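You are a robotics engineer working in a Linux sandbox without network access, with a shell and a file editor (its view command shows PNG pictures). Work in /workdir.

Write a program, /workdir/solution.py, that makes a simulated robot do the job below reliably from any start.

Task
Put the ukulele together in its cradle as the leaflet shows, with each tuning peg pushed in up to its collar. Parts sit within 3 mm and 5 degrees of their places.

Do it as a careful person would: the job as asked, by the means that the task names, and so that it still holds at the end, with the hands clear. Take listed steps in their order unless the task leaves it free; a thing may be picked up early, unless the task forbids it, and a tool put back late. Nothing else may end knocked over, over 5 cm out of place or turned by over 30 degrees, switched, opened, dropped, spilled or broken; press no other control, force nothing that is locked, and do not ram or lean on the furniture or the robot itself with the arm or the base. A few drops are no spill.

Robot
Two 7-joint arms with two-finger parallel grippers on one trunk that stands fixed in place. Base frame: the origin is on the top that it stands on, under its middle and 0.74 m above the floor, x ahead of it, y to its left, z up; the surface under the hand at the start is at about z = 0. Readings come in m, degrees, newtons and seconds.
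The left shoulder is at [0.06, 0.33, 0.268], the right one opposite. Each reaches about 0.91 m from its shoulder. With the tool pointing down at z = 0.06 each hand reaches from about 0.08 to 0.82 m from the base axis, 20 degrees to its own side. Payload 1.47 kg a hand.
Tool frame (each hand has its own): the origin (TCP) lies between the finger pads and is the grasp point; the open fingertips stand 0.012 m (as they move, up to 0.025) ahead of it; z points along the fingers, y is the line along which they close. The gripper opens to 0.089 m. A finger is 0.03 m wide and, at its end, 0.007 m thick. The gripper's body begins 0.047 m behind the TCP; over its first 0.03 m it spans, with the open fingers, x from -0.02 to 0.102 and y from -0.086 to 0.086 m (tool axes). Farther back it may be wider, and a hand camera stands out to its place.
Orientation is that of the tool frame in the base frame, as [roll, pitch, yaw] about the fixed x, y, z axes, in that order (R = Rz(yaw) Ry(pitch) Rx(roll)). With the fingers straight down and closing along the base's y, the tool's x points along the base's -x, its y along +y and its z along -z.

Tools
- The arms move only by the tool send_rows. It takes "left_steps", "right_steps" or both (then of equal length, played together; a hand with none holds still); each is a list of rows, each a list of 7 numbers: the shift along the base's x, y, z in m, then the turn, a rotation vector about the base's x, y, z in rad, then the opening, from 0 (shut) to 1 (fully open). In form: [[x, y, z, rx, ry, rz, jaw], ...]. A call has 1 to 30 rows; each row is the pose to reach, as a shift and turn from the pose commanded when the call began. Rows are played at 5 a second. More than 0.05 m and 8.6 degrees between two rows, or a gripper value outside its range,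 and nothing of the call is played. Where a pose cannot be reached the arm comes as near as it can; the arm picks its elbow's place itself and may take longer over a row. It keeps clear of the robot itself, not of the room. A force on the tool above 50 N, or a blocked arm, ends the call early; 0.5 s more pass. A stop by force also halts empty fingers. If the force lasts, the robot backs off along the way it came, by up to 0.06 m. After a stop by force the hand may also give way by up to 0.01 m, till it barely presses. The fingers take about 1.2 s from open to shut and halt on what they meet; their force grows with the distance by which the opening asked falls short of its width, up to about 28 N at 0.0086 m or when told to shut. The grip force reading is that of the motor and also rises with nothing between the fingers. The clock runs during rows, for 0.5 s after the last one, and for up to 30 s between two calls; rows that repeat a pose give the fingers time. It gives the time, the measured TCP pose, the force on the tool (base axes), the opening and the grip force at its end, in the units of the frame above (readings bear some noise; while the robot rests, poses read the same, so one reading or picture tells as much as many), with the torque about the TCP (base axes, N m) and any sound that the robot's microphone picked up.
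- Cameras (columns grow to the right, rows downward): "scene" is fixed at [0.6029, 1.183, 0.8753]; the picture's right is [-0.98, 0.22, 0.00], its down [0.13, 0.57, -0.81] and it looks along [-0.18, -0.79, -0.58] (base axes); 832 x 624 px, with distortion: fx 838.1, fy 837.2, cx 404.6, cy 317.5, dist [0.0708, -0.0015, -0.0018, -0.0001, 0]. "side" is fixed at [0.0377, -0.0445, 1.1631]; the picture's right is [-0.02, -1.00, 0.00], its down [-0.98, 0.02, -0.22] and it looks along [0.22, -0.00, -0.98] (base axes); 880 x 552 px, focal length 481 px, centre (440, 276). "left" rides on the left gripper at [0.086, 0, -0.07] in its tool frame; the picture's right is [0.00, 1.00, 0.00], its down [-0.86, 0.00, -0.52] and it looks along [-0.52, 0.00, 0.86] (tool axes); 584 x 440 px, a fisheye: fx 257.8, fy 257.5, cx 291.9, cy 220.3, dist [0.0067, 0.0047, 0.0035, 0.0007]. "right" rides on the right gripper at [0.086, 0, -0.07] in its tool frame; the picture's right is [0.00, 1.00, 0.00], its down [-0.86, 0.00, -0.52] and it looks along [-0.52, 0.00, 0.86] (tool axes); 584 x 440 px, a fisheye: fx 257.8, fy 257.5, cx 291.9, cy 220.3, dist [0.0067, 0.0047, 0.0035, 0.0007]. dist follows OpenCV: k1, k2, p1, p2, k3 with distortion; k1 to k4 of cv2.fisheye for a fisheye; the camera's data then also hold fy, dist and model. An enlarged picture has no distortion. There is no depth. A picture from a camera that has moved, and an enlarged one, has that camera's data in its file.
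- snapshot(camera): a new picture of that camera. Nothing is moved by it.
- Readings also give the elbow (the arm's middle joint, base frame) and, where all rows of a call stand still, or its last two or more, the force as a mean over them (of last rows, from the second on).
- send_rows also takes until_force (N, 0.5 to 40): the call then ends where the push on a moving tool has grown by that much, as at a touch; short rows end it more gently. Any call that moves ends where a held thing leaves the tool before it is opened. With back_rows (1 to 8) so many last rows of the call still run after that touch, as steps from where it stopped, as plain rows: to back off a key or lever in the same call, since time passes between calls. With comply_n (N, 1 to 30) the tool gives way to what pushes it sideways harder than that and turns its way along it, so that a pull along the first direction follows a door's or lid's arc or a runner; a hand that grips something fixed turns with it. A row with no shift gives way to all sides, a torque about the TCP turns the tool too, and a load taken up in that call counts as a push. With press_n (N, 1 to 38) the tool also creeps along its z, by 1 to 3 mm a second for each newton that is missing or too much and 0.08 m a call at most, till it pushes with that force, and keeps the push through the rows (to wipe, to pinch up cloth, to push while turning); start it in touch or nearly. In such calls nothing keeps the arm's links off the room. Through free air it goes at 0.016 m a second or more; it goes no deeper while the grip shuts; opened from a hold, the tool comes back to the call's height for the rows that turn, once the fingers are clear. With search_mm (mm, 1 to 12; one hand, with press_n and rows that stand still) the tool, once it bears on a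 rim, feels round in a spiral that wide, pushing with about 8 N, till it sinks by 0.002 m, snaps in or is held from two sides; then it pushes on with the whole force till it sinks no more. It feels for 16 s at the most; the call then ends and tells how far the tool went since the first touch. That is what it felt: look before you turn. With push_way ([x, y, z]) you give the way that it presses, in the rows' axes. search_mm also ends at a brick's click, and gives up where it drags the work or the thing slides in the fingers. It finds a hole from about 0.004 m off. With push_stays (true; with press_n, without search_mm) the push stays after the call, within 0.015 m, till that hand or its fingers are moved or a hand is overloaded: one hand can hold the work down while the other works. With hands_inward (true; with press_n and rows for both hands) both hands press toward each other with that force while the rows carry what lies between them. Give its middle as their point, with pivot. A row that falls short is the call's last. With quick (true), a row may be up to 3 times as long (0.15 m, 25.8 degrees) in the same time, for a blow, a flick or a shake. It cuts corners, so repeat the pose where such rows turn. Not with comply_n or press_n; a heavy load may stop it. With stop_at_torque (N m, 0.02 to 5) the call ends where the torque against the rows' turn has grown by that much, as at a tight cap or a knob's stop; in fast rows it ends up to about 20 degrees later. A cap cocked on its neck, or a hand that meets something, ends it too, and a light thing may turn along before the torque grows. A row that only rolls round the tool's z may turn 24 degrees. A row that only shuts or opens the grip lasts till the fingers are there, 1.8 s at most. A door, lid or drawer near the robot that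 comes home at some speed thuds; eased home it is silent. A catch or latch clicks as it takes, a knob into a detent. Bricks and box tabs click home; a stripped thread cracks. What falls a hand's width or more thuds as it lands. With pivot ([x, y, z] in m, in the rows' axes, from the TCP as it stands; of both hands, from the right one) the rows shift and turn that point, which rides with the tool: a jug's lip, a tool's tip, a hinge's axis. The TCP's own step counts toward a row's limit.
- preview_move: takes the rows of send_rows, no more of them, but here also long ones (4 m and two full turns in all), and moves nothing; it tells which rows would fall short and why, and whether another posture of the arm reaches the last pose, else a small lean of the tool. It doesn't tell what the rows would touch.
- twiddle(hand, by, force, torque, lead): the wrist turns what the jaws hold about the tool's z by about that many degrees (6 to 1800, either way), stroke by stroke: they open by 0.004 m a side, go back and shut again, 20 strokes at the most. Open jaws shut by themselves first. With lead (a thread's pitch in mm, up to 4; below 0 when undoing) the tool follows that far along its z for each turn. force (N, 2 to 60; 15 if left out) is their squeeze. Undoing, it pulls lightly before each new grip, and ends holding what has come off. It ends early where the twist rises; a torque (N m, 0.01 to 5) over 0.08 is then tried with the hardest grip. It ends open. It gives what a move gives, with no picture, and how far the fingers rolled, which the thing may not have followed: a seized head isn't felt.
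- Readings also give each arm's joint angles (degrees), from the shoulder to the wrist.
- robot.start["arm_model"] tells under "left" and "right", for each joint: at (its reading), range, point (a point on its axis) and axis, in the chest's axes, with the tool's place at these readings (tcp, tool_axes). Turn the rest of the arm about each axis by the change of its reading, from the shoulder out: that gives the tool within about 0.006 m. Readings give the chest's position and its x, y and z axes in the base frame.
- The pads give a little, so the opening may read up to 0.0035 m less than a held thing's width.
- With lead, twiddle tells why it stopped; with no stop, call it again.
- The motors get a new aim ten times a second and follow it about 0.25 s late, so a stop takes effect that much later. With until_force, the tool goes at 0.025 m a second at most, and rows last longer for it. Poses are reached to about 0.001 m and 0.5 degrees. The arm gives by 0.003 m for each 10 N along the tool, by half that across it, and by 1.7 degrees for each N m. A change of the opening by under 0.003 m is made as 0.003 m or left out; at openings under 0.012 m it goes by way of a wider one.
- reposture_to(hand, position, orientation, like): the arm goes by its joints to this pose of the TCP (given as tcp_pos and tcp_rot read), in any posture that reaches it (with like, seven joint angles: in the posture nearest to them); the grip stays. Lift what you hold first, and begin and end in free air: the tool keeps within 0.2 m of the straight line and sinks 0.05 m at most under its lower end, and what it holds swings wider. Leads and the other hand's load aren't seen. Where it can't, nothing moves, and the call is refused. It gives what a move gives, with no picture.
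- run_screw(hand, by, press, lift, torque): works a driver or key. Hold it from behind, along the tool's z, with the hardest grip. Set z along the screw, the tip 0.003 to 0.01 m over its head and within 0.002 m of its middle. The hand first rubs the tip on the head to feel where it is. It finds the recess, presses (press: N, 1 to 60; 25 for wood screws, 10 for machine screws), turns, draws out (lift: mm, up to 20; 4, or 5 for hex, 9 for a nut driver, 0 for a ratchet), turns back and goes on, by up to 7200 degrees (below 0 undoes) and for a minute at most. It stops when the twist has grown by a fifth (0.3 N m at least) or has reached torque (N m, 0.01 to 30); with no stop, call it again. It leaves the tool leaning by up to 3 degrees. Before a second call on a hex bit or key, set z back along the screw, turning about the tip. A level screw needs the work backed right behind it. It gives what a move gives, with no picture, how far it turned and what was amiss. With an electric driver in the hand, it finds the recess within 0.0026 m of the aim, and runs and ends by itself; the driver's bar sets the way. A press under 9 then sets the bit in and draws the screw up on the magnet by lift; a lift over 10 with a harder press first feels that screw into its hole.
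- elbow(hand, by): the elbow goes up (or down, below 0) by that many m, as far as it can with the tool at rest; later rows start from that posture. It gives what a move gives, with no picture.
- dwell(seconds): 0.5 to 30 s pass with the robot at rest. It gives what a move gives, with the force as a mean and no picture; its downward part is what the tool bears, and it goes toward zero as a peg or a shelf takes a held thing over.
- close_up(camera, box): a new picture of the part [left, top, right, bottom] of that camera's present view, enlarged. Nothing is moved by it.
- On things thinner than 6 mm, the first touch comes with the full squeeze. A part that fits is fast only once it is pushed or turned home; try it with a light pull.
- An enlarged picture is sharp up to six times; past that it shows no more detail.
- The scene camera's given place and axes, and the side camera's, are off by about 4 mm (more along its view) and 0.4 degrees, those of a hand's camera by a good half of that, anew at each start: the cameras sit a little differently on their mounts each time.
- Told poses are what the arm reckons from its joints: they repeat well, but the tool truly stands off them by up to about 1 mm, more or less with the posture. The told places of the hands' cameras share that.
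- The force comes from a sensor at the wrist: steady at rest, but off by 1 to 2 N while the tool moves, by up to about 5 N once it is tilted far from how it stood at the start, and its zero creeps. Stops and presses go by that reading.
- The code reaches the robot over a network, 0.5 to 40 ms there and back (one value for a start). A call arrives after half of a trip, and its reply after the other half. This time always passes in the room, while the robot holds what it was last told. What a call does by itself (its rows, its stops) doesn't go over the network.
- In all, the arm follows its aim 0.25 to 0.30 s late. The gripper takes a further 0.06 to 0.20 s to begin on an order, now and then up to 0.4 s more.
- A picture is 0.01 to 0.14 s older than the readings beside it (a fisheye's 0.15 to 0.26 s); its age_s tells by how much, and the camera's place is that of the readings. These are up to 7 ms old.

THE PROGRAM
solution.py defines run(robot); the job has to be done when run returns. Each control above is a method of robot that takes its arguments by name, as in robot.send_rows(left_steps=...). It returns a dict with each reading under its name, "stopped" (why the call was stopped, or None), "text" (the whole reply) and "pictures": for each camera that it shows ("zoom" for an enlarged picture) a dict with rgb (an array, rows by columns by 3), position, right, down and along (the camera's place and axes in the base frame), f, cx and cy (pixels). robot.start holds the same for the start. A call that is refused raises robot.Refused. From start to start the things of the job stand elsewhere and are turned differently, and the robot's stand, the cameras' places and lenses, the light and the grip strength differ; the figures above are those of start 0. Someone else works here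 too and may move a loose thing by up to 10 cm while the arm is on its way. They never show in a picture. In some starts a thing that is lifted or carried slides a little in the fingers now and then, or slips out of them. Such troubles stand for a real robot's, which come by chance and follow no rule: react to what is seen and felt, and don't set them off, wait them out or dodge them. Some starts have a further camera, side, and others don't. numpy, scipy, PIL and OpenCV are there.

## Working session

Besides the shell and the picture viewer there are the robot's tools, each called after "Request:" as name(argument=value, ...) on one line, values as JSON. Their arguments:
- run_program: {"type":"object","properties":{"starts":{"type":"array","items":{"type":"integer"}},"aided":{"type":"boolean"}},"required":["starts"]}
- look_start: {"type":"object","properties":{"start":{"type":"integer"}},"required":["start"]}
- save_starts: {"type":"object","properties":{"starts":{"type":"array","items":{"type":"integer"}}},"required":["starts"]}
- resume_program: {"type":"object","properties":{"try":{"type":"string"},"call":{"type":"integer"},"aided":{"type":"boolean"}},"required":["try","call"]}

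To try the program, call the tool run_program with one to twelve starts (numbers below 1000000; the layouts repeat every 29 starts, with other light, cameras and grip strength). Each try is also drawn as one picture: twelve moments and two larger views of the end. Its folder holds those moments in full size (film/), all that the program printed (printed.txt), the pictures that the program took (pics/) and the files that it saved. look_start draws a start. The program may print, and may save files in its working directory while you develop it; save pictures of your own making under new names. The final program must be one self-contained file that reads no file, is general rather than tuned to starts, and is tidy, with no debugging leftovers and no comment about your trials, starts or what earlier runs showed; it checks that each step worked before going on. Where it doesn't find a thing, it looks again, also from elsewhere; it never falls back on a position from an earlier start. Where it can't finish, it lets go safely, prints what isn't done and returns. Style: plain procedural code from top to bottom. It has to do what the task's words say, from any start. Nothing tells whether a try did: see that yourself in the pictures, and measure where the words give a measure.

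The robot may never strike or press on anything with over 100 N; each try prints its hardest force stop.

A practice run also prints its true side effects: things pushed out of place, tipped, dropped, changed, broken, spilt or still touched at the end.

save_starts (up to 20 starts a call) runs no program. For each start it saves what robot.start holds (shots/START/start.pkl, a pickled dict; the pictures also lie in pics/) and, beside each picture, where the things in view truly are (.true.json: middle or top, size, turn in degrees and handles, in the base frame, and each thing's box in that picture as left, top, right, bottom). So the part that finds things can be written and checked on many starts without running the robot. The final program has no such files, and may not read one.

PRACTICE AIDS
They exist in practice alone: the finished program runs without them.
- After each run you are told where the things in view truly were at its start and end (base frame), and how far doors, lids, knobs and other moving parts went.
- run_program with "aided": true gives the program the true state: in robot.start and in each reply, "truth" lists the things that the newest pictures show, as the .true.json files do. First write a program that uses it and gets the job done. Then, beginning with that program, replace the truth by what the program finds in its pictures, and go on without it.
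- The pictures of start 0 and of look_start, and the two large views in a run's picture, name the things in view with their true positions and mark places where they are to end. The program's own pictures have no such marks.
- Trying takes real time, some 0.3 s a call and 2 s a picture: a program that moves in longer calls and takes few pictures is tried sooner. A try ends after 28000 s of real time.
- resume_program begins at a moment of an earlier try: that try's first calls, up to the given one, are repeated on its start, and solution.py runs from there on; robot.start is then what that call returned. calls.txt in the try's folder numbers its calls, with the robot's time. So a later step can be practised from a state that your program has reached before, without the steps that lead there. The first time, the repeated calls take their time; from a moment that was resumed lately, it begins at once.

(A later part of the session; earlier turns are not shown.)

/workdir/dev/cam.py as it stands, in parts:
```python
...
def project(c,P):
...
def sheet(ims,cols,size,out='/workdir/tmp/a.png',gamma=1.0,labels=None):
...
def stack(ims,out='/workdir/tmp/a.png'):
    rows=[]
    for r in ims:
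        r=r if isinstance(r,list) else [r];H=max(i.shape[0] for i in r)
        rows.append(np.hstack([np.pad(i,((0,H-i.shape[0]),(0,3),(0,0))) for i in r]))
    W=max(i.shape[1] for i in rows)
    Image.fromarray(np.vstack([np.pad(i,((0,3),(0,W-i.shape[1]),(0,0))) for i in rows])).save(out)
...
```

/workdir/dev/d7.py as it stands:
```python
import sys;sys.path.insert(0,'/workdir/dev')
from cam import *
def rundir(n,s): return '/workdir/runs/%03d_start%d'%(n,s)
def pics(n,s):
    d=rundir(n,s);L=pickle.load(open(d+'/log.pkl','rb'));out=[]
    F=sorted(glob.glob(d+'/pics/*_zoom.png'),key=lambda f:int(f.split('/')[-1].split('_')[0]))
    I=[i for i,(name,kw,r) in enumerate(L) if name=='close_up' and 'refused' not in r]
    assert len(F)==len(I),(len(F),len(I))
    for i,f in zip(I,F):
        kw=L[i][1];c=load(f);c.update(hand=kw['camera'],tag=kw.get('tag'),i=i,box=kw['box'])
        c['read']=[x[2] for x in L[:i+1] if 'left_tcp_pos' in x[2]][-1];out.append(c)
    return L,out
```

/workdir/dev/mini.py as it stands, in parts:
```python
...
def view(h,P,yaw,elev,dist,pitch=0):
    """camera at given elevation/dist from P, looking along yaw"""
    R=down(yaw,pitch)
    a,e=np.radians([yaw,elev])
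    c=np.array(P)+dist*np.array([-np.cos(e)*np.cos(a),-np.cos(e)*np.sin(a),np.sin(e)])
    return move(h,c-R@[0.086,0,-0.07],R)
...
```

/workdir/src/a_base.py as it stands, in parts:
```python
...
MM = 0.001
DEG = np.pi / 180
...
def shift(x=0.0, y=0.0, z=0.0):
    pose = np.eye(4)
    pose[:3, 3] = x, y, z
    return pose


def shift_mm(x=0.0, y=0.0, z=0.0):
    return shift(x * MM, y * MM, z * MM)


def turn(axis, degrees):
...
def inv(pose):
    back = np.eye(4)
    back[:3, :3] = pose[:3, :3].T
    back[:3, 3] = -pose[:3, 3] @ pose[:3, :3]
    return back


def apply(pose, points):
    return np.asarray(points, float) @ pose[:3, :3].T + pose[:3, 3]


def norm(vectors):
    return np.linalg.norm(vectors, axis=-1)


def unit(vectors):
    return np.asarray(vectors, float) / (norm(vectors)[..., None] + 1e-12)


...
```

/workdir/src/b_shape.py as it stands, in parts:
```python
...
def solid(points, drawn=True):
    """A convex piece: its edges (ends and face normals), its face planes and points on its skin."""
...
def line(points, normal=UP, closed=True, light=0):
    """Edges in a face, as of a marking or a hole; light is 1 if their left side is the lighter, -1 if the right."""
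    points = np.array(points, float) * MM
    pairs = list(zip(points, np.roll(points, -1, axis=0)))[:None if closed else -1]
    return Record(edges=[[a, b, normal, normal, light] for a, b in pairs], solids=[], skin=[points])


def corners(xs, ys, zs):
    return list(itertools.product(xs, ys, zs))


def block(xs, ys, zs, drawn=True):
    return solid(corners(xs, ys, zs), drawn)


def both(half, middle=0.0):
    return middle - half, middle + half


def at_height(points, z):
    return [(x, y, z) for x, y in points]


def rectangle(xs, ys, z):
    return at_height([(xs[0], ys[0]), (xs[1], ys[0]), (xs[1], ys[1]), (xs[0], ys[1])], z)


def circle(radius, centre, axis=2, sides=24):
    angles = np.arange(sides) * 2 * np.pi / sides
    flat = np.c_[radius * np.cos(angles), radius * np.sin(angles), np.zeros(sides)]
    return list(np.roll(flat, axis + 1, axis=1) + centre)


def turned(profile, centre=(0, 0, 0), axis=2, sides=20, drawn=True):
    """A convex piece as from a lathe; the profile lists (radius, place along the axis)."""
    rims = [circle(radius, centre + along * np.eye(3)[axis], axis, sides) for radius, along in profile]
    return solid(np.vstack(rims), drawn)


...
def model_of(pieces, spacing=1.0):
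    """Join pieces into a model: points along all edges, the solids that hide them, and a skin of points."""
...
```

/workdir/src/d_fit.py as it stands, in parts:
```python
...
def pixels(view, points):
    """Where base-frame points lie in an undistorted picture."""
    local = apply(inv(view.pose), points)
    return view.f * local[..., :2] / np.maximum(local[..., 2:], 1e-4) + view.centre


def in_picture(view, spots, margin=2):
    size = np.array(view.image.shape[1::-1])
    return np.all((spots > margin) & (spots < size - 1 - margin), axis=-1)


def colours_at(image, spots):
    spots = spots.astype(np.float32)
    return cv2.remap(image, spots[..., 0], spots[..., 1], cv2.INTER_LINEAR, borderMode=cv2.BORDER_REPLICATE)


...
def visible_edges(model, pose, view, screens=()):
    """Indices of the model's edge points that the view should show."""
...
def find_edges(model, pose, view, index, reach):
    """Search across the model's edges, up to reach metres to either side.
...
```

View /workdir/tmp/a.png

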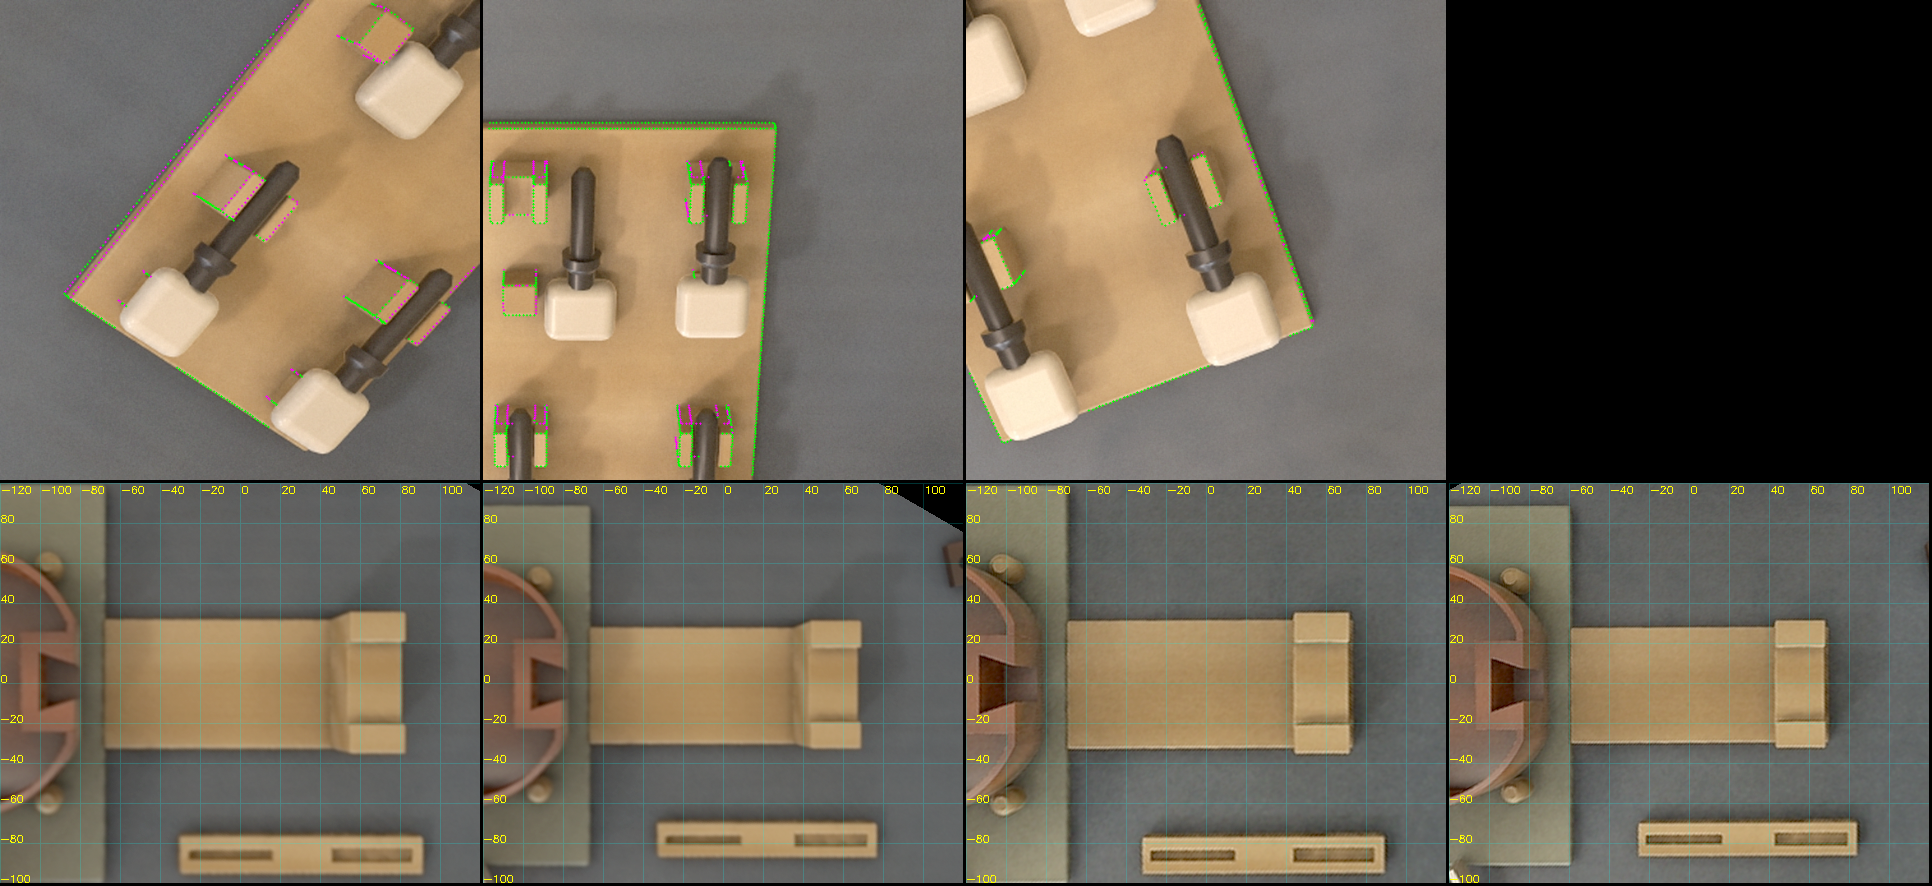

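```bash
cd /workdir && cat > src/c_parts.py <<'E'
# ---------------------------------------------------------------- the kit
# In each model x is the long axis and z = 0 the top face (for a peg, its axis).

HALF_OUTLINE = np.array([
    (-119.5, 0.0), (-116.3, 23.9), (-105.6, 47.8), (-89.4, 65.8), (-69.8, 76.9), (-48.0, 80.9),
    (-25.7, 76.9), (-9.2, 68.2), (1.1, 59.4), (12.4, 51.5), (25.0, 48.9), (38.0, 50.9),
    (52.1, 57.6), (69.0, 60.8), (86.1, 58.3), (102.7, 49.4), (114.2, 37.5), (120.0, 27.1)])


def outline(inset=0.0, count=200):
    """The outline of body and soundboard, clockwise from one end of the flat front to the other."""
    knots = np.vstack([HALF_OUTLINE[:0:-1] * [1, -1], HALF_OUTLINE])
    lengths = np.r_[0, np.cumsum(norm(np.diff(knots, axis=0)))]
    curve, along = CubicSpline(lengths, knots), np.linspace(0, lengths[-1], count)
    points = curve(along) + inset * unit(curve(along, 1))[:, ::-1] * [1, -1]
    return np.minimum(points, [120 - inset, np.inf])


def pin(x, y, height):
    return turned([(3.1, 0), (3.1, height - 1.9), (1.7, height)], (x, y, 0), sides=16)


def body_model():
    mortise = [(120, 26), (120, 8.03), (104.1, 13.42), (104.1, -13.42), (120, -8.03), (120, -26)]
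    neck_block = [(115, 22), (96.1, 22), (96.1, -22), (115, -22)]
    pocket = np.array([(-30.7, 72), (-30.7, 53.8), (-25.06, 53.8), (-25.06, 64.3),
                       (-14.33, 64.3), (-14.33, 53.8), (-8.7, 53.8), (-8.7, 61)])
    rim = outline(), outline(3.54)[2:-2], mortise, neck_block
    pieces = [line(at_height(points, 0), closed=False) for points in rim]
    pieces += [line(at_height(pocket * [1, side], -3), closed=False) for side in both(1)]
    pieces += [block((-30.7, -8.7), (54 * side, 68 * side), (-49, -3), False) for side in both(1)]
    pieces += [block((96.1, 120), both(22), (-49, 0), False), line(rectangle((-139.5, 132), both(99.8), -53.1))]
    wall = np.stack([outline(0.2, 33), outline(3.5, 33)], axis=1)
    for stretch in np.concatenate([wall[:-1], wall[1:]], axis=1):
        pieces.append(solid(at_height(stretch, 0) + at_height(stretch, -52), False))
    return model_of(pieces, 2)


def cradle_model():
    """The cradle, in the frame of the body that it holds."""
    pieces = [block((-139.5, 132), both(100), (-60, -52)), block((132, 270), both(32), (-60, -52)),
              block((243, 268), both(31.5), (-53, -22))]
    return model_of(pieces + [block((243, 268), (19 * side, 32 * side), (-53, -4)) for side in both(1)], 2)


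def board_model():
    pieces = [line(at_height(outline(inset), 0), light=light) for inset, light in ((0.83, 1), (2.87, -1))]
    pieces += [line(circle(23, (45.16, 0, 0), sides=72), light=-1)] + [pin(-51.65, y, 8.4) for y in both(28)]
    edge = outline(0, 33)[16:]
    for pair in zip(edge[:-1], edge[1:]):
        strip = np.vstack([pair, np.multiply(pair, [1, -1])])
        pieces.append(solid(at_height(strip, 0) + at_height(strip, -3.3) + at_height(strip * 0.95, -10), False))
    return model_of(pieces, 2)


def neck_model():
    pieces = [solid(corners([0], both(7.76), (-39.3, -3.4)) + corners([-16], both(13.1), (-39.3, -3.4))),
              solid(corners([0], both(22), (-9.4, 0)) + corners([172.3], both(18), (-9.4, 0))),
              solid(corners([179.1], both(17.8), (-16.2, 0)) + corners([191.4], both(28.05), (-24.5, -6.3))),
              block((191.4, 289), both(28.05), (-24.5, -6.3)), pin(20.64, 0, 5.8), pin(128.35, 0, 5.8),
              solid(corners((0, 179), both(17.5), [-9]) + corners((0, 179), both(9), [-22]), False),
              block((0.2, 22), both(14), (-43, -9), False)]
    for side in both(1):
        pieces.append(line(rectangle((200, 277), (8.1 * side, 17.9 * side), -6.3)))
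        pieces += [line(circle(3.9, (x, 28.05 * side, -14.5), axis=1), (0, side, 0)) for x in (216.4, 261.2)]
    return model_of(pieces, 1.5)


def fretboard_model():
    pieces = [solid(corners([-101.2], both(22.76), (-5.4, 0)) + corners([101], both(17.94), (-5.4, 0)))]
    pieces += [line(circle(3.5, (x, 0, 0)), light=-1) for x in (-50.67, 57.64)]
    for fret, side in itertools.product(range(1, 15), both(1)):
        x = 101.06 - 345.26 * (1 - 2 ** (-fret / 12)) + 0.84 * side
        pieces.append(line(corners([x], both(18.7 - 0.022 * x), [0.6]), closed=False, light=side))
    return model_of(pieces, 2)


def ring_model():
    pieces = [turned([(28.8, -4), (28.8, 0)], sides=72), turned([(22.5, -12), (22.5, -4)], sides=72)]
    inlay = (18.2, 0), (21.0, -1), (22.45, 1), (25.0, -1), (26.45, 1)
    return model_of(pieces + [line(circle(radius, (0, 0, 0), sides=72), light=light) for radius, light in inlay], 2)


def bridge_model():
    pieces = [block(both(35.9), both(11.8), (-9, 0)), line(rectangle(both(20), both(2.3), 0), light=-1)]
    return model_of(pieces + [line(circle(3.5, (x, 0, 0)), light=-1) for x in both(28)])


def bar_model(length, width):
    return model_of([block(both(length / 2), both(width / 2), (-16, 0))])


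def peg_model():
    button = []
    for a, b in itertools.product(np.linspace(0, np.pi / 2, 4), repeat=2):
        x, y, z = 4.06 * (np.array([np.cos(a) * np.cos(b), np.sin(a) * np.cos(b), np.sin(b)]) - 1)
        button += corners(both(9.53 + x, -18.5), both(10.56 + y), both(4.55 + z))
    profiles = [(3.96, -10), (3.96, -4)], [(3.96, -5), (5.7, -3.06), (5.7, 0)], [(3.48, -1), (3.48, 24.5), (1.67, 26.5)]
    return model_of([solid(button)] + [turned(profile, axis=0) for profile in profiles], 0.7)


def rack_model():
    pieces = [block(both(70), both(45), (-4.5, 0))]
    for x, y in itertools.product(both(40), both(28)):
        pieces += [block(both(4.9, x - 18.8), both(4.9, y), (-2, 10.7)),
                   block(both(5.9, x + 14.2), both(7, y), (-2, 11.6))]
        pieces += [block(both(5.9, x + 14.2), both(1.85, y + cheek), (-2, 17.3)) for cheek in both(6.05)]
    return model_of(pieces, 1.5)


def leaflet_model():
    """The leaflet's sloping face; it leans back toward y from its foot on the x axis."""
    face = [(-210, 153, 265), (-210, 0, 0), (210, 0, 0), (210, 153, 265)]
    return model_of([line(face, unit([0, -265, 153]), closed=False),
                     solid(face + corners(both(210), [193], [0]), False)], 4)


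E
cat > dev/live.py <<'E'
# loads the current src into this namespace, with dev helpers
import sys,os;sys.path.insert(0,'/workdir/dev')
from d7 import *
for _f in sorted(glob.glob('/workdir/src/*.py')): exec(compile(open(_f).read(),_f,'exec'))
def pstr(T): return str((T[:3,3]/MM).round(2).tolist())+str(Rotation.from_matrix(T[:3,:3]).as_euler('xyz',degrees=True).round(2).tolist())
def dbg(*a): pass
def draw(view,items,gamma=0.65,screens=(),crop=None,S=1):
    im=(255*(np.clip(view.image,0,255)/255.)**gamma).astype(np.uint8);im=cv2.resize(im,None,fx=S,fy=S,interpolation=cv2.INTER_CUBIC)
    allp=[]
    for model,pose in items:
        idx=visible_edges(model,pose,view,[s for s in screens if s[0] is not model])
        if not len(idx): continue
        P,_,off,cl,px=find_edges(model,pose,view,idx,0.5*MM)
        ok=cl*np.exp(-(off/np.maximum(0.4*MM,1.1*px))**2)>0.5
        for (u,v),o in zip((pixels(view,P)+.5)*S-.5,ok):
            cv2.circle(im,(int(round(u)),int(round(v))),1,(0,255,0) if o else (255,0,255),-1);allp.append((u,v))
    if crop and allp:
        a=np.array(allp);c=(a.max(0)+a.min(0))/2;r=int((a.max(0)-a.min(0)).max()/2+crop)
        im=cv2.getRectSubPix(im,(2*r,2*r),(float(c[0]),float(c[1])))
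    return im
E
cd dev && cat > c1.py <<'E'
from d7 import *
from collections import defaultdict
R=defaultdict(list)
def feat(x): l=np.log(np.asarray(x,float)+4);return np.stack([l[...,0]-l[...,1],l[...,1]-l[...,2],l.mean(-1)],-1)
for s in (29,30,35,37,38,39,41,43,45,47,49,54):
    L,P=pics(7,s);tr=L[0][2]['truth'];refs=[]
    for c in P:
        if c['tag']!='wide': continue
        F=feat(cv2.GaussianBlur(c['rgb'],(0,0),1));f=F[::4,::4].reshape(-1,3)
        m=(np.abs(f[:,0]+f[:,1])<.3)&(f[:,2]<5.1);ref=np.median(f[m],0);refs.append(ref)
        for t in tr:
            if t['name']=='leaflet': continue
            p=np.array([*t['centre'][:2],t['foot_top_z'][1]])
            if 'peg' in t['name']: p[0]-=.018;p[2]-=.002
            if 'ring' in t['name']: p[0]-=.024
            if 'neck' in t['name']: p[2]-=.006;p[0]+=.01;p[1]+=.01
            if 'sound' in t['name']: p[2]=t['centre'][2]
            d=p-c['position']
            if np.hypot(*d[:2])>.8*abs(d[2]): continue
            u,v=project(c,p)
            if 5<u<578 and 5<v<540:
                w=F[int(v)-3:int(v)+4,int(u)-3:int(u)+4].reshape(-1,3)
                x=w[w[:,2].argmax()] if 'saddle' in t['name'] else w[np.argsort(w[:,2])[8]] if 'guide' in t['name'] else np.median(w,0)
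                R[t['name']].append(x-ref)
    refs=np.array(refs);print(s,refs[:4].mean(0).round(2),refs[:4].std(0).round(3),refs[4:].mean(0).round(2),refs[4:].std(0).round(3))
for k,v in R.items(): print(k,len(v),*np.percentile(v,[10,50,90],axis=0).T.round(2))
E
python3 c1.py
```

```text
29 [0.   0.01 4.38] [0.008 0.009 0.057] [0.   0.01 4.44] [0.    0.005 0.059]
30 [ 0.01 -0.    4.48] [0.006 0.009 0.065] [0.   0.01 4.24] [0.    0.007 0.053]
35 [-0.02  0.03  4.24] [0.004 0.006 0.058] [0.06 0.09 4.02] [0.003 0.008 0.017]
37 [-0.05 -0.1   4.34] [0.007 0.006 0.032] [ 0.   -0.05  4.09] [0.    0.008 0.025]
38 [0.02 0.03 4.37] [0.003 0.005 0.039] [0.02 0.04 4.24] [0.001 0.007 0.023]
39 [0.05 0.   4.4 ] [0.004 0.    0.032] [ 0.02 -0.01  4.19] [0.002 0.008 0.086]
41 [0.05 0.01 4.52] [0.005 0.002 0.057] [0.06 0.05 4.21] [0.001 0.007 0.056]
43 [-0.    0.01  4.25] [0.006 0.002 0.07 ] [-0.02  0.04  4.12] [0.001 0.006 0.036]
45 [0.03 0.02 4.29] [0.005 0.004 0.047] [0.03 0.02 4.29] [0.002 0.007 0.05 ]
47 [-0.02 -0.03  4.27] [0.004 0.005 0.096] [-0.04 -0.03  3.98] [0.001 0.007 0.027]
49 [0.04 0.03 4.34] [0.005 0.004 0.037] [0.04 0.03 4.12] [0.002 0.005 0.073]
54 [0.06 0.06 4.33] [0.005 0.005 0.041] [0.05 0.07 4.04] [0.001 0.007 0.035]
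ukulele neck 59 [0.39 0.57 0.62] [0.21 0.4  0.53] [-0.07  0.11  0.5 ]
ukulele bridge 54 [0.18 0.24 0.33] [0.12 0.17 0.27] [-1.07 -0.59 -0.11]
fretboard 58 [0.14 0.2  0.22] [0.15 0.21 0.26] [-0.31 -0.07  0.24]
ukulele body 54 [0.4  0.47 0.57] [0.23 0.28 0.43] [-0.22 -0.06  0.24]
white saddle 52 [0.05 0.1  0.12] [0.12 0.15 0.18] [0.84 0.92 1.1 ]
black string guide 43 [-0.02  0.02  0.3 ] [-0.03  0.    0.46] [-0.31 -0.01  0.37]
spruce soundboard 16 [0.17 0.24 0.25] [0.37 0.43 0.52] [0.7  0.76 0.81]
spruce brace 41 [0.25 0.27 0.3 ] [0.43 0.53 0.6 ] [0.42 0.55 0.73]
tuning peg 169 [0.12 0.13 0.14] [0.19 0.21 0.24] [0.82 0.94 1.01]
rosette ring 34 [0.1  0.17 0.2 ] [0.14 0.21 0.25] [0.06 0.44 0.54]
```

```bash
cd /workdir && cat > src/c_parts2.py <<'E'
# Colours as (middle, width) of log red/green, log green/blue and log brightness, against the table's.
MAHOGANY = (0.52, 0.38, 0.1), (0.17, 0.2, 0.6)
ROSEWOOD = (0.21, 0.18, -0.3), (0.1, 0.12, 0.7)
SPRUCE = (0.26, 0.5, 0.6), (0.1, 0.18, 0.4)
WHITE = (0.1, 0.17, 0.95), (0.1, 0.13, 0.35)
BLACK = (0.02, 0.02, -0.45), (0.08, 0.08, 0.45)
TABLE = (0.0, 0.0, -0.1), (0.07, 0.08, 0.6)

ONE_WAY = [np.eye(4)]
TWO_WAYS = [np.eye(4), turn("z", 180)]
FOUR_WAYS = TWO_WAYS + [turn("x", 180), turn("y", 180)]


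def lying(height, roll=0):
    return shift_mm(z=height) @ turn("x", roll)


def kind_of(model, colour, patch, lies, twins=ONE_WAY):
    """A kind of thing: its colour and where it shows, how it may lie, and the turns that leave it the same."""
    middle = (model.skin.min(axis=0) + model.skin.max(axis=0)) / 2
    twins = [shift(*middle) @ twin @ shift(*-middle) for twin in twins]
    return Record(model=model, colour=colour, patch=np.array(patch, float) * MM, lies=lies, twins=twins,
                  middle=middle, hull=model.skin[ConvexHull(model.skin).vertices],
                  size=np.ptp(model.skin, axis=0).max())


def bar_kind(length, width, colour):
    patch = corners(np.linspace(-0.42, 0.42, 9) * length, [0], (-2, -8))
    return kind_of(bar_model(length, width), colour, patch, [lying(16), lying(width / 2, 90)], FOUR_WAYS)


KINDS = {
    "leaflet": kind_of(leaflet_model(), WHITE, corners(range(-200, 201, 10), [8], [14]), [lying(0)]),
    "body": kind_of(body_model(), MAHOGANY, at_height(outline(22, 40), 0), [lying(60)]),
    "soundboard": kind_of(board_model(), SPRUCE, at_height(outline(14, 40), 0), [lying(20)]),
    "neck": kind_of(neck_model(), MAHOGANY, corners(range(5, 285, 10), [0], [0]), [lying(48)]),
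    "fretboard": kind_of(fretboard_model(), ROSEWOOD, corners(range(-95, 96, 7), both(10), [0]), [lying(14)]),
    "rack": kind_of(rack_model(), SPRUCE, corners(range(-60, 61, 12), (-41, 0, 41), [0]), [lying(4.5)]),
    "rosette": kind_of(ring_model(), ROSEWOOD, circle(23.7, (0, 0, 0)), [lying(12)],
                       [turn("z", angle) for angle in range(0, 360, 15)]),
    "bridge": kind_of(bridge_model(), ROSEWOOD, corners(range(-30, 31, 6), both(7.5), [0]), [lying(9)], TWO_WAYS),
    "brace": bar_kind(128, 10, SPRUCE),
    "peg": kind_of(peg_model(), WHITE, corners((-23, -18, -14), (-5, 0, 5), [0]), [lying(14)],
                   [np.eye(4), turn("x", 180)]),
    "saddle": bar_kind(39, 4, WHITE),
    "string guide": bar_kind(36, 6, BLACK),
}
CRADLE = cradle_model()


E
cat > src/d_look.py <<'E'
# ---------------------------------------------------------------- finding things

def tint(colours):
    red, green, blue = np.moveaxis(np.log(colours + 4), -1, 0)
    return np.stack([red - green, green - blue, (red + green + blue) / 3], axis=-1)


def table_tint(image):
    tints = tint(image[::4, ::4]).reshape(-1, 3)
    return np.median(tints[(np.abs(tints[:, 0] + tints[:, 1]) < 0.3) & (tints[:, 2] < 5.1)], axis=0)


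def likeness(view, colours, colour):
    middle, width = np.array(colour)
    return np.exp(-0.5 * np.sum(((tint(colours) - view.table - middle) / width) ** 2, axis=-1))


def laid_flat(view, height, cell):
    """The picture as it falls on a level plane: the grid's points, their colours, and which of them it shows."""
    eye = view.pose[:3, 3]
    frame = (np.array(corners((0, len(view.image)), (0, len(view.image)), [view.f])) - [*view.centre, 0])
    rays = frame @ view.pose[:3, :3].T
    ends = eye + (eye[2] - height) * np.clip(rays / np.maximum(-rays[:, 2:], 1), -1, 1)
    xs, ys = (np.arange(ends[:, axis].min(), ends[:, axis].max(), cell) for axis in (0, 1))
    points = np.dstack([*np.meshgrid(xs, ys), np.full((len(ys), len(xs)), height)])
    spots = pixels(view, points)
    blur = max(0.1, 0.4 * cell * view.f / (eye[2] - height) - 0.3)
    return points, colours_at(cv2.GaussianBlur(view.image, (0, 0), blur), spots), in_picture(view, spots)


def sightings(kind, lie, view):
    """Likely poses of a thing that lies so, from the match of its plan view with one picture, as (merit, pose)."""
    model = kind.model
    first, second = model.first @ lie[2, :3], model.second @ lie[2, :3]
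    edge, way = apply(lie, model.point), model.way @ lie[:3, :3].T
    shown = np.where(model.smooth, first * second < 1e-6, np.maximum(first, second) > 0.1) & (np.abs(way[:, 2]) < 0.7)
    height = np.median(edge[shown, 2])
    shown &= np.abs(edge[:, 2] - height) < 8 * MM
    edge, way, patch = edge[shown, :2] @ [1, 1j], way[shown, :2] @ [1, 1j], apply(lie, kind.patch)[:, :2] @ [1, 1j]
    cell = np.clip(kind.size / 70, 1.3 * MM, 4 * MM)
    points, colours, seen = laid_flat(view, height, cell)
    down, right = np.gradient(cv2.GaussianBlur(np.log(colours + 4), (0, 0), 0.7), axis=(0, 1))
    doubled = (right + 1j * down) ** 2
    field = doubled.sum(axis=2) / (np.abs(doubled).sum(axis=2) + 0.03 ** 2)
    layers = np.dstack([field.real, field.imag, likeness(view, colours, kind.colour)]) * seen[..., None]
    half = int(np.abs(edge).max() / cell) + 3
    layers = np.pad(layers.astype(np.float32), ((half, half), (half, half), (0, 0)))
    upright = sum((lie @ twin @ inv(lie))[2, 2] > 0.9 for twin in kind.twins)
    angles = np.arange(0, 360 / upright, np.clip(cell / kind.size * 200, 3, 7.5))
    merits = []
    for spin in np.exp(1j * angles * DEG):
        stencil = np.zeros((2 * half + 1, 2 * half + 1, 3), np.float32)
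        across = -(way * spin) ** 2 / len(way)
        for places, values in (edge, np.c_[across.real, across.imag, 0 * way.real]), (patch, [0, 0, 0.6 / len(patch)]):
            spots = np.round(places * spin / cell) + half * (1 + 1j)
            np.add.at(stencil, (spots.imag.astype(int), spots.real.astype(int)), values)
        merits.append(cv2.matchTemplate(layers, stencil, cv2.TM_CCORR))
    best, angle = np.max(merits, axis=0), angles[np.argmax(merits, axis=0)]
    peaks = (best == cv2.dilate(best, np.ones((9, 9)))) & (best > 0.55)
    return [(merit, shift(*point[:2]) @ turn("z", yaw) @ lie)
            for merit, point, yaw in zip(best[peaks], points[peaks], angle[peaks])]


E
cd dev && cat > t7.py <<'E'
from live import *
STARTS=(29,30,35,37,38,39,41,43,45,47,49,54)
NAMES={'spruce brace':'brace','ukulele neck':'neck','spruce soundboard':'soundboard','rosette ring':'rosette','ukulele bridge':'bridge','fretboard':'fretboard','white saddle':'saddle','black string guide':'string guide','tuning peg':'peg','ukulele body':'body','leaflet':'leaflet'}
def Tof(c):
    T=np.eye(4);R=np.stack([c['right'],c['down'],c['along']],1);T[:3,:3]=Rotation.from_matrix(R).as_matrix();T[:3,3]=c['position'];return T
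def mk(c,X=np.eye(4)):
    im=cv2.GaussianBlur(c['rgb'].astype(np.float32),(0,0),0.7)
    v=Record(told=Tof(c),pose=Tof(c)@X,f=c['f'],centre=np.array([c['cx']-.5,c['cy']-.5]),image=im,grain=4.0,screens=[],hand=c['hand'],tag=c['tag'],i=c['i'])
    if c['tag']=='wide': v.table=table_tint(im)
    return v
def data(s):
    L,P=pics(7,s);tr=L[0][2]['truth'];T={}
    for t in tr: T.setdefault(NAMES[t['name']],[]).append(t)
    b=T['body'][0]['centre'];T['rack']=[dict(centre=[b[0]+.035,b[1]-.54,.011],tilt=0)]
    return [mk(c) for c in P],T
if __name__=='__main__':
  import time
  for s in STARTS[int(sys.argv[1])::2]:
    V,T=data(s);W=[v for v in V if v.tag=='wide'];out=[];t0=time.time()
    for n,k in KINDS.items():
        C=sorted([c for v in W for lie in k.lies for c in sightings(k,lie,v)],key=lambda c:-c[0])
        d=np.array([[norm(apply(p,k.middle)[:2]-t['centre'][:2]) for t in T[n]] for m,p in C]);M=np.array([m for m,p in C]);lim=.008+k.size*.08
        good=min(M[d[:,j]<lim].max(initial=0) for j in range(d.shape[1]));bad=M[d.min(1)>lim]
        out.append(f"{n[:5]} {good:.2f}/{bad.max(initial=0):.2f}"+(f"#{(bad>good).sum()}" if (bad>good).any() else ''))
    print(s,int(time.time()-t0),' '.join(out),flush=True)
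E
export OMP_NUM_THREADS=1 OPENBLAS_NUM_THREADS=1; (python3 t7.py 0 & python3 t7.py 1; wait)
```

```text
30 230 leafl 1.51/1.30 body 0.99/0.67 sound 1.34/0.68 neck 1.24/0.82 fretb 1.13/0.99 rack 0.75/0.67 roset 1.14/0.82 bridg 1.35/0.99 brace 1.50/1.35 peg 1.26/1.17 saddl 1.44/1.38 strin 1.11/1.31#352
29 230 leafl 1.29/1.26 body 0.97/0.82 sound 1.47/0.81 neck 1.11/0.79 fretb 1.09/1.03 rack 0.69/0.71#1 roset 1.17/0.84 bridg 1.32/0.95 brace 1.47/1.35 peg 1.21/1.15 saddl 1.51/1.40 strin 1.29/1.30#4
35 225 leafl 1.50/1.38 body 1.06/0.69 sound 1.42/0.82 neck 1.24/0.82 fretb 1.21/1.02 rack 0.69/0.68 roset 1.15/0.80 bridg 1.34/0.87 brace 1.49/1.35 peg 1.25/1.22 saddl 1.47/1.32 strin 1.14/1.32#315
37 225 leafl 1.36/1.32 body 0.96/0.74 sound 1.45/0.75 neck 1.17/0.86 fretb 1.17/1.02 rack 0.74/0.70 roset 1.15/0.79 bridg 1.34/0.93 brace 1.52/1.34 peg 1.27/1.15 saddl 1.39/1.41#7 strin 0.89/1.29#1338
Still running in the background as job /tmp/bash_jobs.1000/a7eb45785e0f (pid 2407).
```

```bash
kill -- -$(cat /tmp/bash_jobs.1000/a7eb45785e0f/pid); cd /workdir && python3 - <<'E'
s=open('src/d_look.py').read()
i=s.index('def laid_flat')
s=s[:i]+'''def laid_flat(view, height, cell):
    """The picture as it falls on a level plane: the grid's corner, its colours, and which cells it shows."""
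    eye, (rows, columns) = view.pose[:3, 3], view.image.shape[:2]
    lens = np.array([[view.f, 0, view.centre[0]], [0, view.f, view.centre[1]], [0, 0, 1]]) @ view.pose[:3, :3].T
    rays = np.array(corners((0, columns), (0, rows), [1])) @ np.linalg.inv(lens).T
    ends = eye[:2] + (eye[2] - height) * np.clip(rays[:, :2] / np.maximum(-rays[:, 2:], 0.01), -0.9, 0.9)
    corner, size = ends.min(axis=0), (np.ptp(ends, axis=0) / cell + 9).astype(int).tolist()
    plane = lens @ np.c_[np.eye(3)[:, :2] * cell, [*corner, height] - eye]
    image = cv2.GaussianBlur(view.image, (0, 0), max(0.3, 0.6 * cell * view.f / (eye[2] - height)))
    flags = cv2.INTER_LINEAR | cv2.WARP_INVERSE_MAP
    seen = cv2.warpPerspective(np.ones((rows, columns), np.float32), plane, size, flags=flags)
    return corner, cv2.warpPerspective(image, plane, size, flags=flags, borderMode=cv2.BORDER_REPLICATE), seen


def plan_of(kind, lie):
    """A thing's plan view in complex numbers: height, edge points and their ways, coloured patch and surround."""
    model = kind.model
    first, second = model.first @ lie[2, :3], model.second @ lie[2, :3]
    edge, way = apply(lie, model.point), model.way @ lie[:3, :3].T
    shown = np.where(model.smooth, first * second < 1e-6, np.maximum(first, second) > 0.1) & (np.abs(way[:, 2]) < 0.7)
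    height = np.median(edge[shown, 2])
    shown &= np.abs(edge[:, 2] - height) < 8 * MM
    edge, way, patch = edge[shown, :2] @ [1, 1j], way[shown, :2] @ [1, 1j], apply(lie, kind.patch)[:, :2] @ [1, 1j]
    rarity = np.cumsum(np.sum(np.abs((way[:, None] / way).real) > 0.9, axis=1) ** -0.6)
    chosen = np.searchsorted(rarity, np.linspace(0, rarity[-1], 64, endpoint=False))
    outward = np.exp(1j * np.arange(0, 360, 45) * DEG)
    rim = [edge[reach > reach.max() - MM].mean() for reach in (edge / outward[:, None]).real]
    return height, edge[chosen], way[chosen], patch, rim + outward * (4 * MM + kind.size / 40)


def sightings(kind, lie, view):
    """Likely poses of a thing that lies so, from the match of its plan view with one picture, as (merit, pose)."""
    height, edge, way, patch, surround = plan_of(kind, lie)
    cell = np.clip(kind.size / 90, 1.3 * MM, 3 * MM)
    corner, colours, seen = laid_flat(view, height, cell)
    down, right = np.gradient(np.log(colours + 4), axis=(0, 1))
    doubled = (right + 1j * down) ** 2
    border = int(1.3 * kind.size / cell) + 6
    field = np.pad(seen * doubled.sum(axis=2) / (np.abs(doubled).sum(axis=2) + 0.03 ** 2), border)
    alike = np.pad(seen * likeness(view, colours, kind.colour), border)
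    standing_out = (alike - cv2.blur(alike, (border, border))).ravel()
    seeds = np.flatnonzero(standing_out > 0.15)
    seeds = seeds[np.argsort(-standing_out[seeds])[:5000]]
    best, angle = np.zeros(alike.size, np.float32), np.zeros(alike.size)
    upright = sum((lie @ twin @ inv(lie))[2, 2] > 0.9 for twin in kind.twins)
    for yaw in np.arange(0, 360 / upright, np.clip(cell / kind.size * 200, 2, 7.5)):
        spin = np.exp(1j * yaw * DEG)
        steps = [np.round((places - patch[len(patch) // 2]) * spin / cell) for places in (patch, surround, edge)]
        inside, outside, rim = [(step.imag * alike.shape[1] + step.real).astype(int) for step in steps]
        merit = alike.take(seeds[:, None] + inside).mean(axis=1) - alike.take(seeds[:, None] + outside).mean(axis=1)
        tried = seeds[merit > 0.1]
        merit = 0.6 * merit[merit > 0.1] - (field.take(tried[:, None] + rim) @ np.conj(way * spin) ** 2).real / len(way)
        better = merit > best[tried]
        best[tried[better]], angle[tried[better]] = merit[better], yaw
    peaks = np.flatnonzero((best == cv2.dilate(best.reshape(alike.shape), np.ones((7, 7))).ravel()) & (best > 0.45))
    places = corner + cell * (np.c_[peaks % alike.shape[1], peaks // alike.shape[1]] - border)
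    anchor = shift(-patch[len(patch) // 2].real, -patch[len(patch) // 2].imag)
    return [(best[peak], shift(*place) @ turn("z", angle[peak]) @ anchor @ lie) for peak, place in zip(peaks, places)]


'''
s=s.replace("middle, width = np.array(colour)","middle, width = np.float32(colour)")
open('src/d_look.py','w').write(s)
E
cd dev; export OMP_NUM_THREADS=1 OPENBLAS_NUM_THREADS=1; echo "cv2.setNumThreads(1)" >> live.py; (timeout 400 python3 t7.py 0 & timeout 400 python3 t7.py 1; wait)
```

```text
29 21 leafl 1.22/1.16 body 0.93/0.87 sound 1.48/0.78 neck 1.13/0.71 fretb 1.11/0.86 rack 0.62/0.52 roset 1.20/0.62 bridg 1.30/0.80 brace 1.40/1.29 peg 1.22/0.74 saddl 1.43/1.29 strin 0.95/1.05#6
30 22 leafl 1.48/1.28 body 1.00/0.77 sound 1.36/0.70 neck 1.21/0.70 fretb 1.01/0.87 rack 0.67/0.59 roset 1.12/0.72 bridg 1.33/0.78 brace 1.48/1.29 peg 1.23/0.96 saddl 1.39/1.26 strin 0.00/1.02#1454
35 21 leafl 1.45/1.30 body 0.86/0.85 sound 1.42/0.85 neck 1.24/0.69 fretb 1.13/0.90 rack 0.60/0.57 roset 1.10/0.81 bridg 1.29/0.75 brace 1.44/1.31 peg 1.24/1.25#1 saddl 1.41/1.17 strin 0.84/0.99#27
37 20 leafl 1.30/1.30 body 0.88/0.78 sound 1.46/0.74 neck 1.26/0.72 fretb 1.04/0.86 rack 0.61/0.53 roset 1.18/0.71 bridg 1.37/0.77 brace 1.50/1.31 peg 1.24/1.18 saddl 1.39/1.32 strin 0.00/1.03#1719
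38 21 leafl 1.32/1.19 body 0.89/0.82 sound 1.46/0.75 neck 1.33/0.74 fretb 1.11/0.89 rack 0.61/0.51 roset 1.19/0.84 bridg 1.32/0.73 brace 1.44/1.33 peg 1.12/0.74 saddl 1.33/1.15 strin 0.54/1.12#773
39 21 leafl 1.37/1.24 body 0.89/0.77 sound 1.41/0.75 neck 1.17/0.68 fretb 1.07/0.88 rack 0.62/0.56 roset 1.20/0.71 bridg 1.33/0.87 brace 1.44/1.03 peg 1.19/0.84 saddl 1.46/1.26 strin 0.66/1.12#234
43 26 leafl 1.42/1.12 body 0.84/0.82 sound 1.45/0.79 neck 1.20/0.76 fretb 1.06/0.91 rack 0.54/0.51 roset 1.18/0.70 bridg 1.33/0.74 brace 1.45/1.33 peg 1.24/0.72 saddl 1.37/1.22 strin 0.72/1.06#120
41 28 leafl 1.41/1.35 body 0.91/0.84 sound 1.30/0.70 neck 1.30/0.76 fretb 1.05/0.89 rack 0.71/0.56 roset 1.16/0.71 bridg 0.89/0.73 brace 1.46/1.31 peg 1.28/1.20 saddl 1.23/1.24#1 strin 0.62/0.98#295
47 19 leafl 1.33/1.18 body 0.89/0.81 sound 1.51/0.80 neck 1.26/0.78 fretb 1.08/0.89 rack 0.60/0.58 roset 1.14/0.70 bridg 1.32/0.75 brace 1.45/1.30 peg 1.23/0.81 saddl 1.34/1.35#1 strin 0.93/0.99#7
45 20 leafl 1.31/1.29 body 0.87/0.81 sound 1.20/0.68 neck 1.28/0.74 fretb 1.08/0.88 rack 0.62/0.50 roset 1.20/0.66 bridg 1.36/0.71 brace 1.38/1.33 peg 1.28/0.73 saddl 1.38/1.22 strin 0.00/1.02#1639
49 20 leafl 1.44/1.22 body 0.90/0.75 sound 1.49/0.80 neck 1.18/0.72 fretb 1.04/0.91 rack 0.53/0.49 roset 1.12/0.74 bridg 1.33/0.76 brace 1.44/1.03 peg 1.24/0.71 saddl 1.37/1.30 strin 0.71/1.07#167
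54 24 leafl 1.44/1.28 body 0.96/0.79 sound 1.47/0.77 neck 1.17/0.71 fretb 1.03/0.82 rack 0.62/0.51 roset 1.11/0.63 bridg 1.28/0.75 brace 1.39/1.29 peg 1.23/0.76 saddl 1.38/1.31 strin 0.78/0.94#54
```

```bash
cd /workdir/dev && cat > c2.py <<'E'
from t7 import *
ims=[];lab=[]
for s in STARTS:
    V,T=data(s);p=np.array(T['string guide'][0]['centre'])
    W=[v for v in V if v.tag=='wide' and in_picture(v,pixels(v,p),15)];W.sort(key=lambda v:norm(v.pose[:3,3]-p))
    for k in range(4):
        if k<len(W):
            v=W[k];ims.append(cv2.getRectSubPix(v.image,(64,64),tuple(map(float,pixels(v,p)))).astype(np.uint8));lab.append(f"{s} {norm((v.pose[:3,3]-p)[:2]):.2f}")
        else: ims.append(np.zeros((64,64,3),np.uint8));lab.append('')
sheet(ims,12,130,gamma=.7,labels=lab)
E
python3 c2.py
```

```text
(no output)
```

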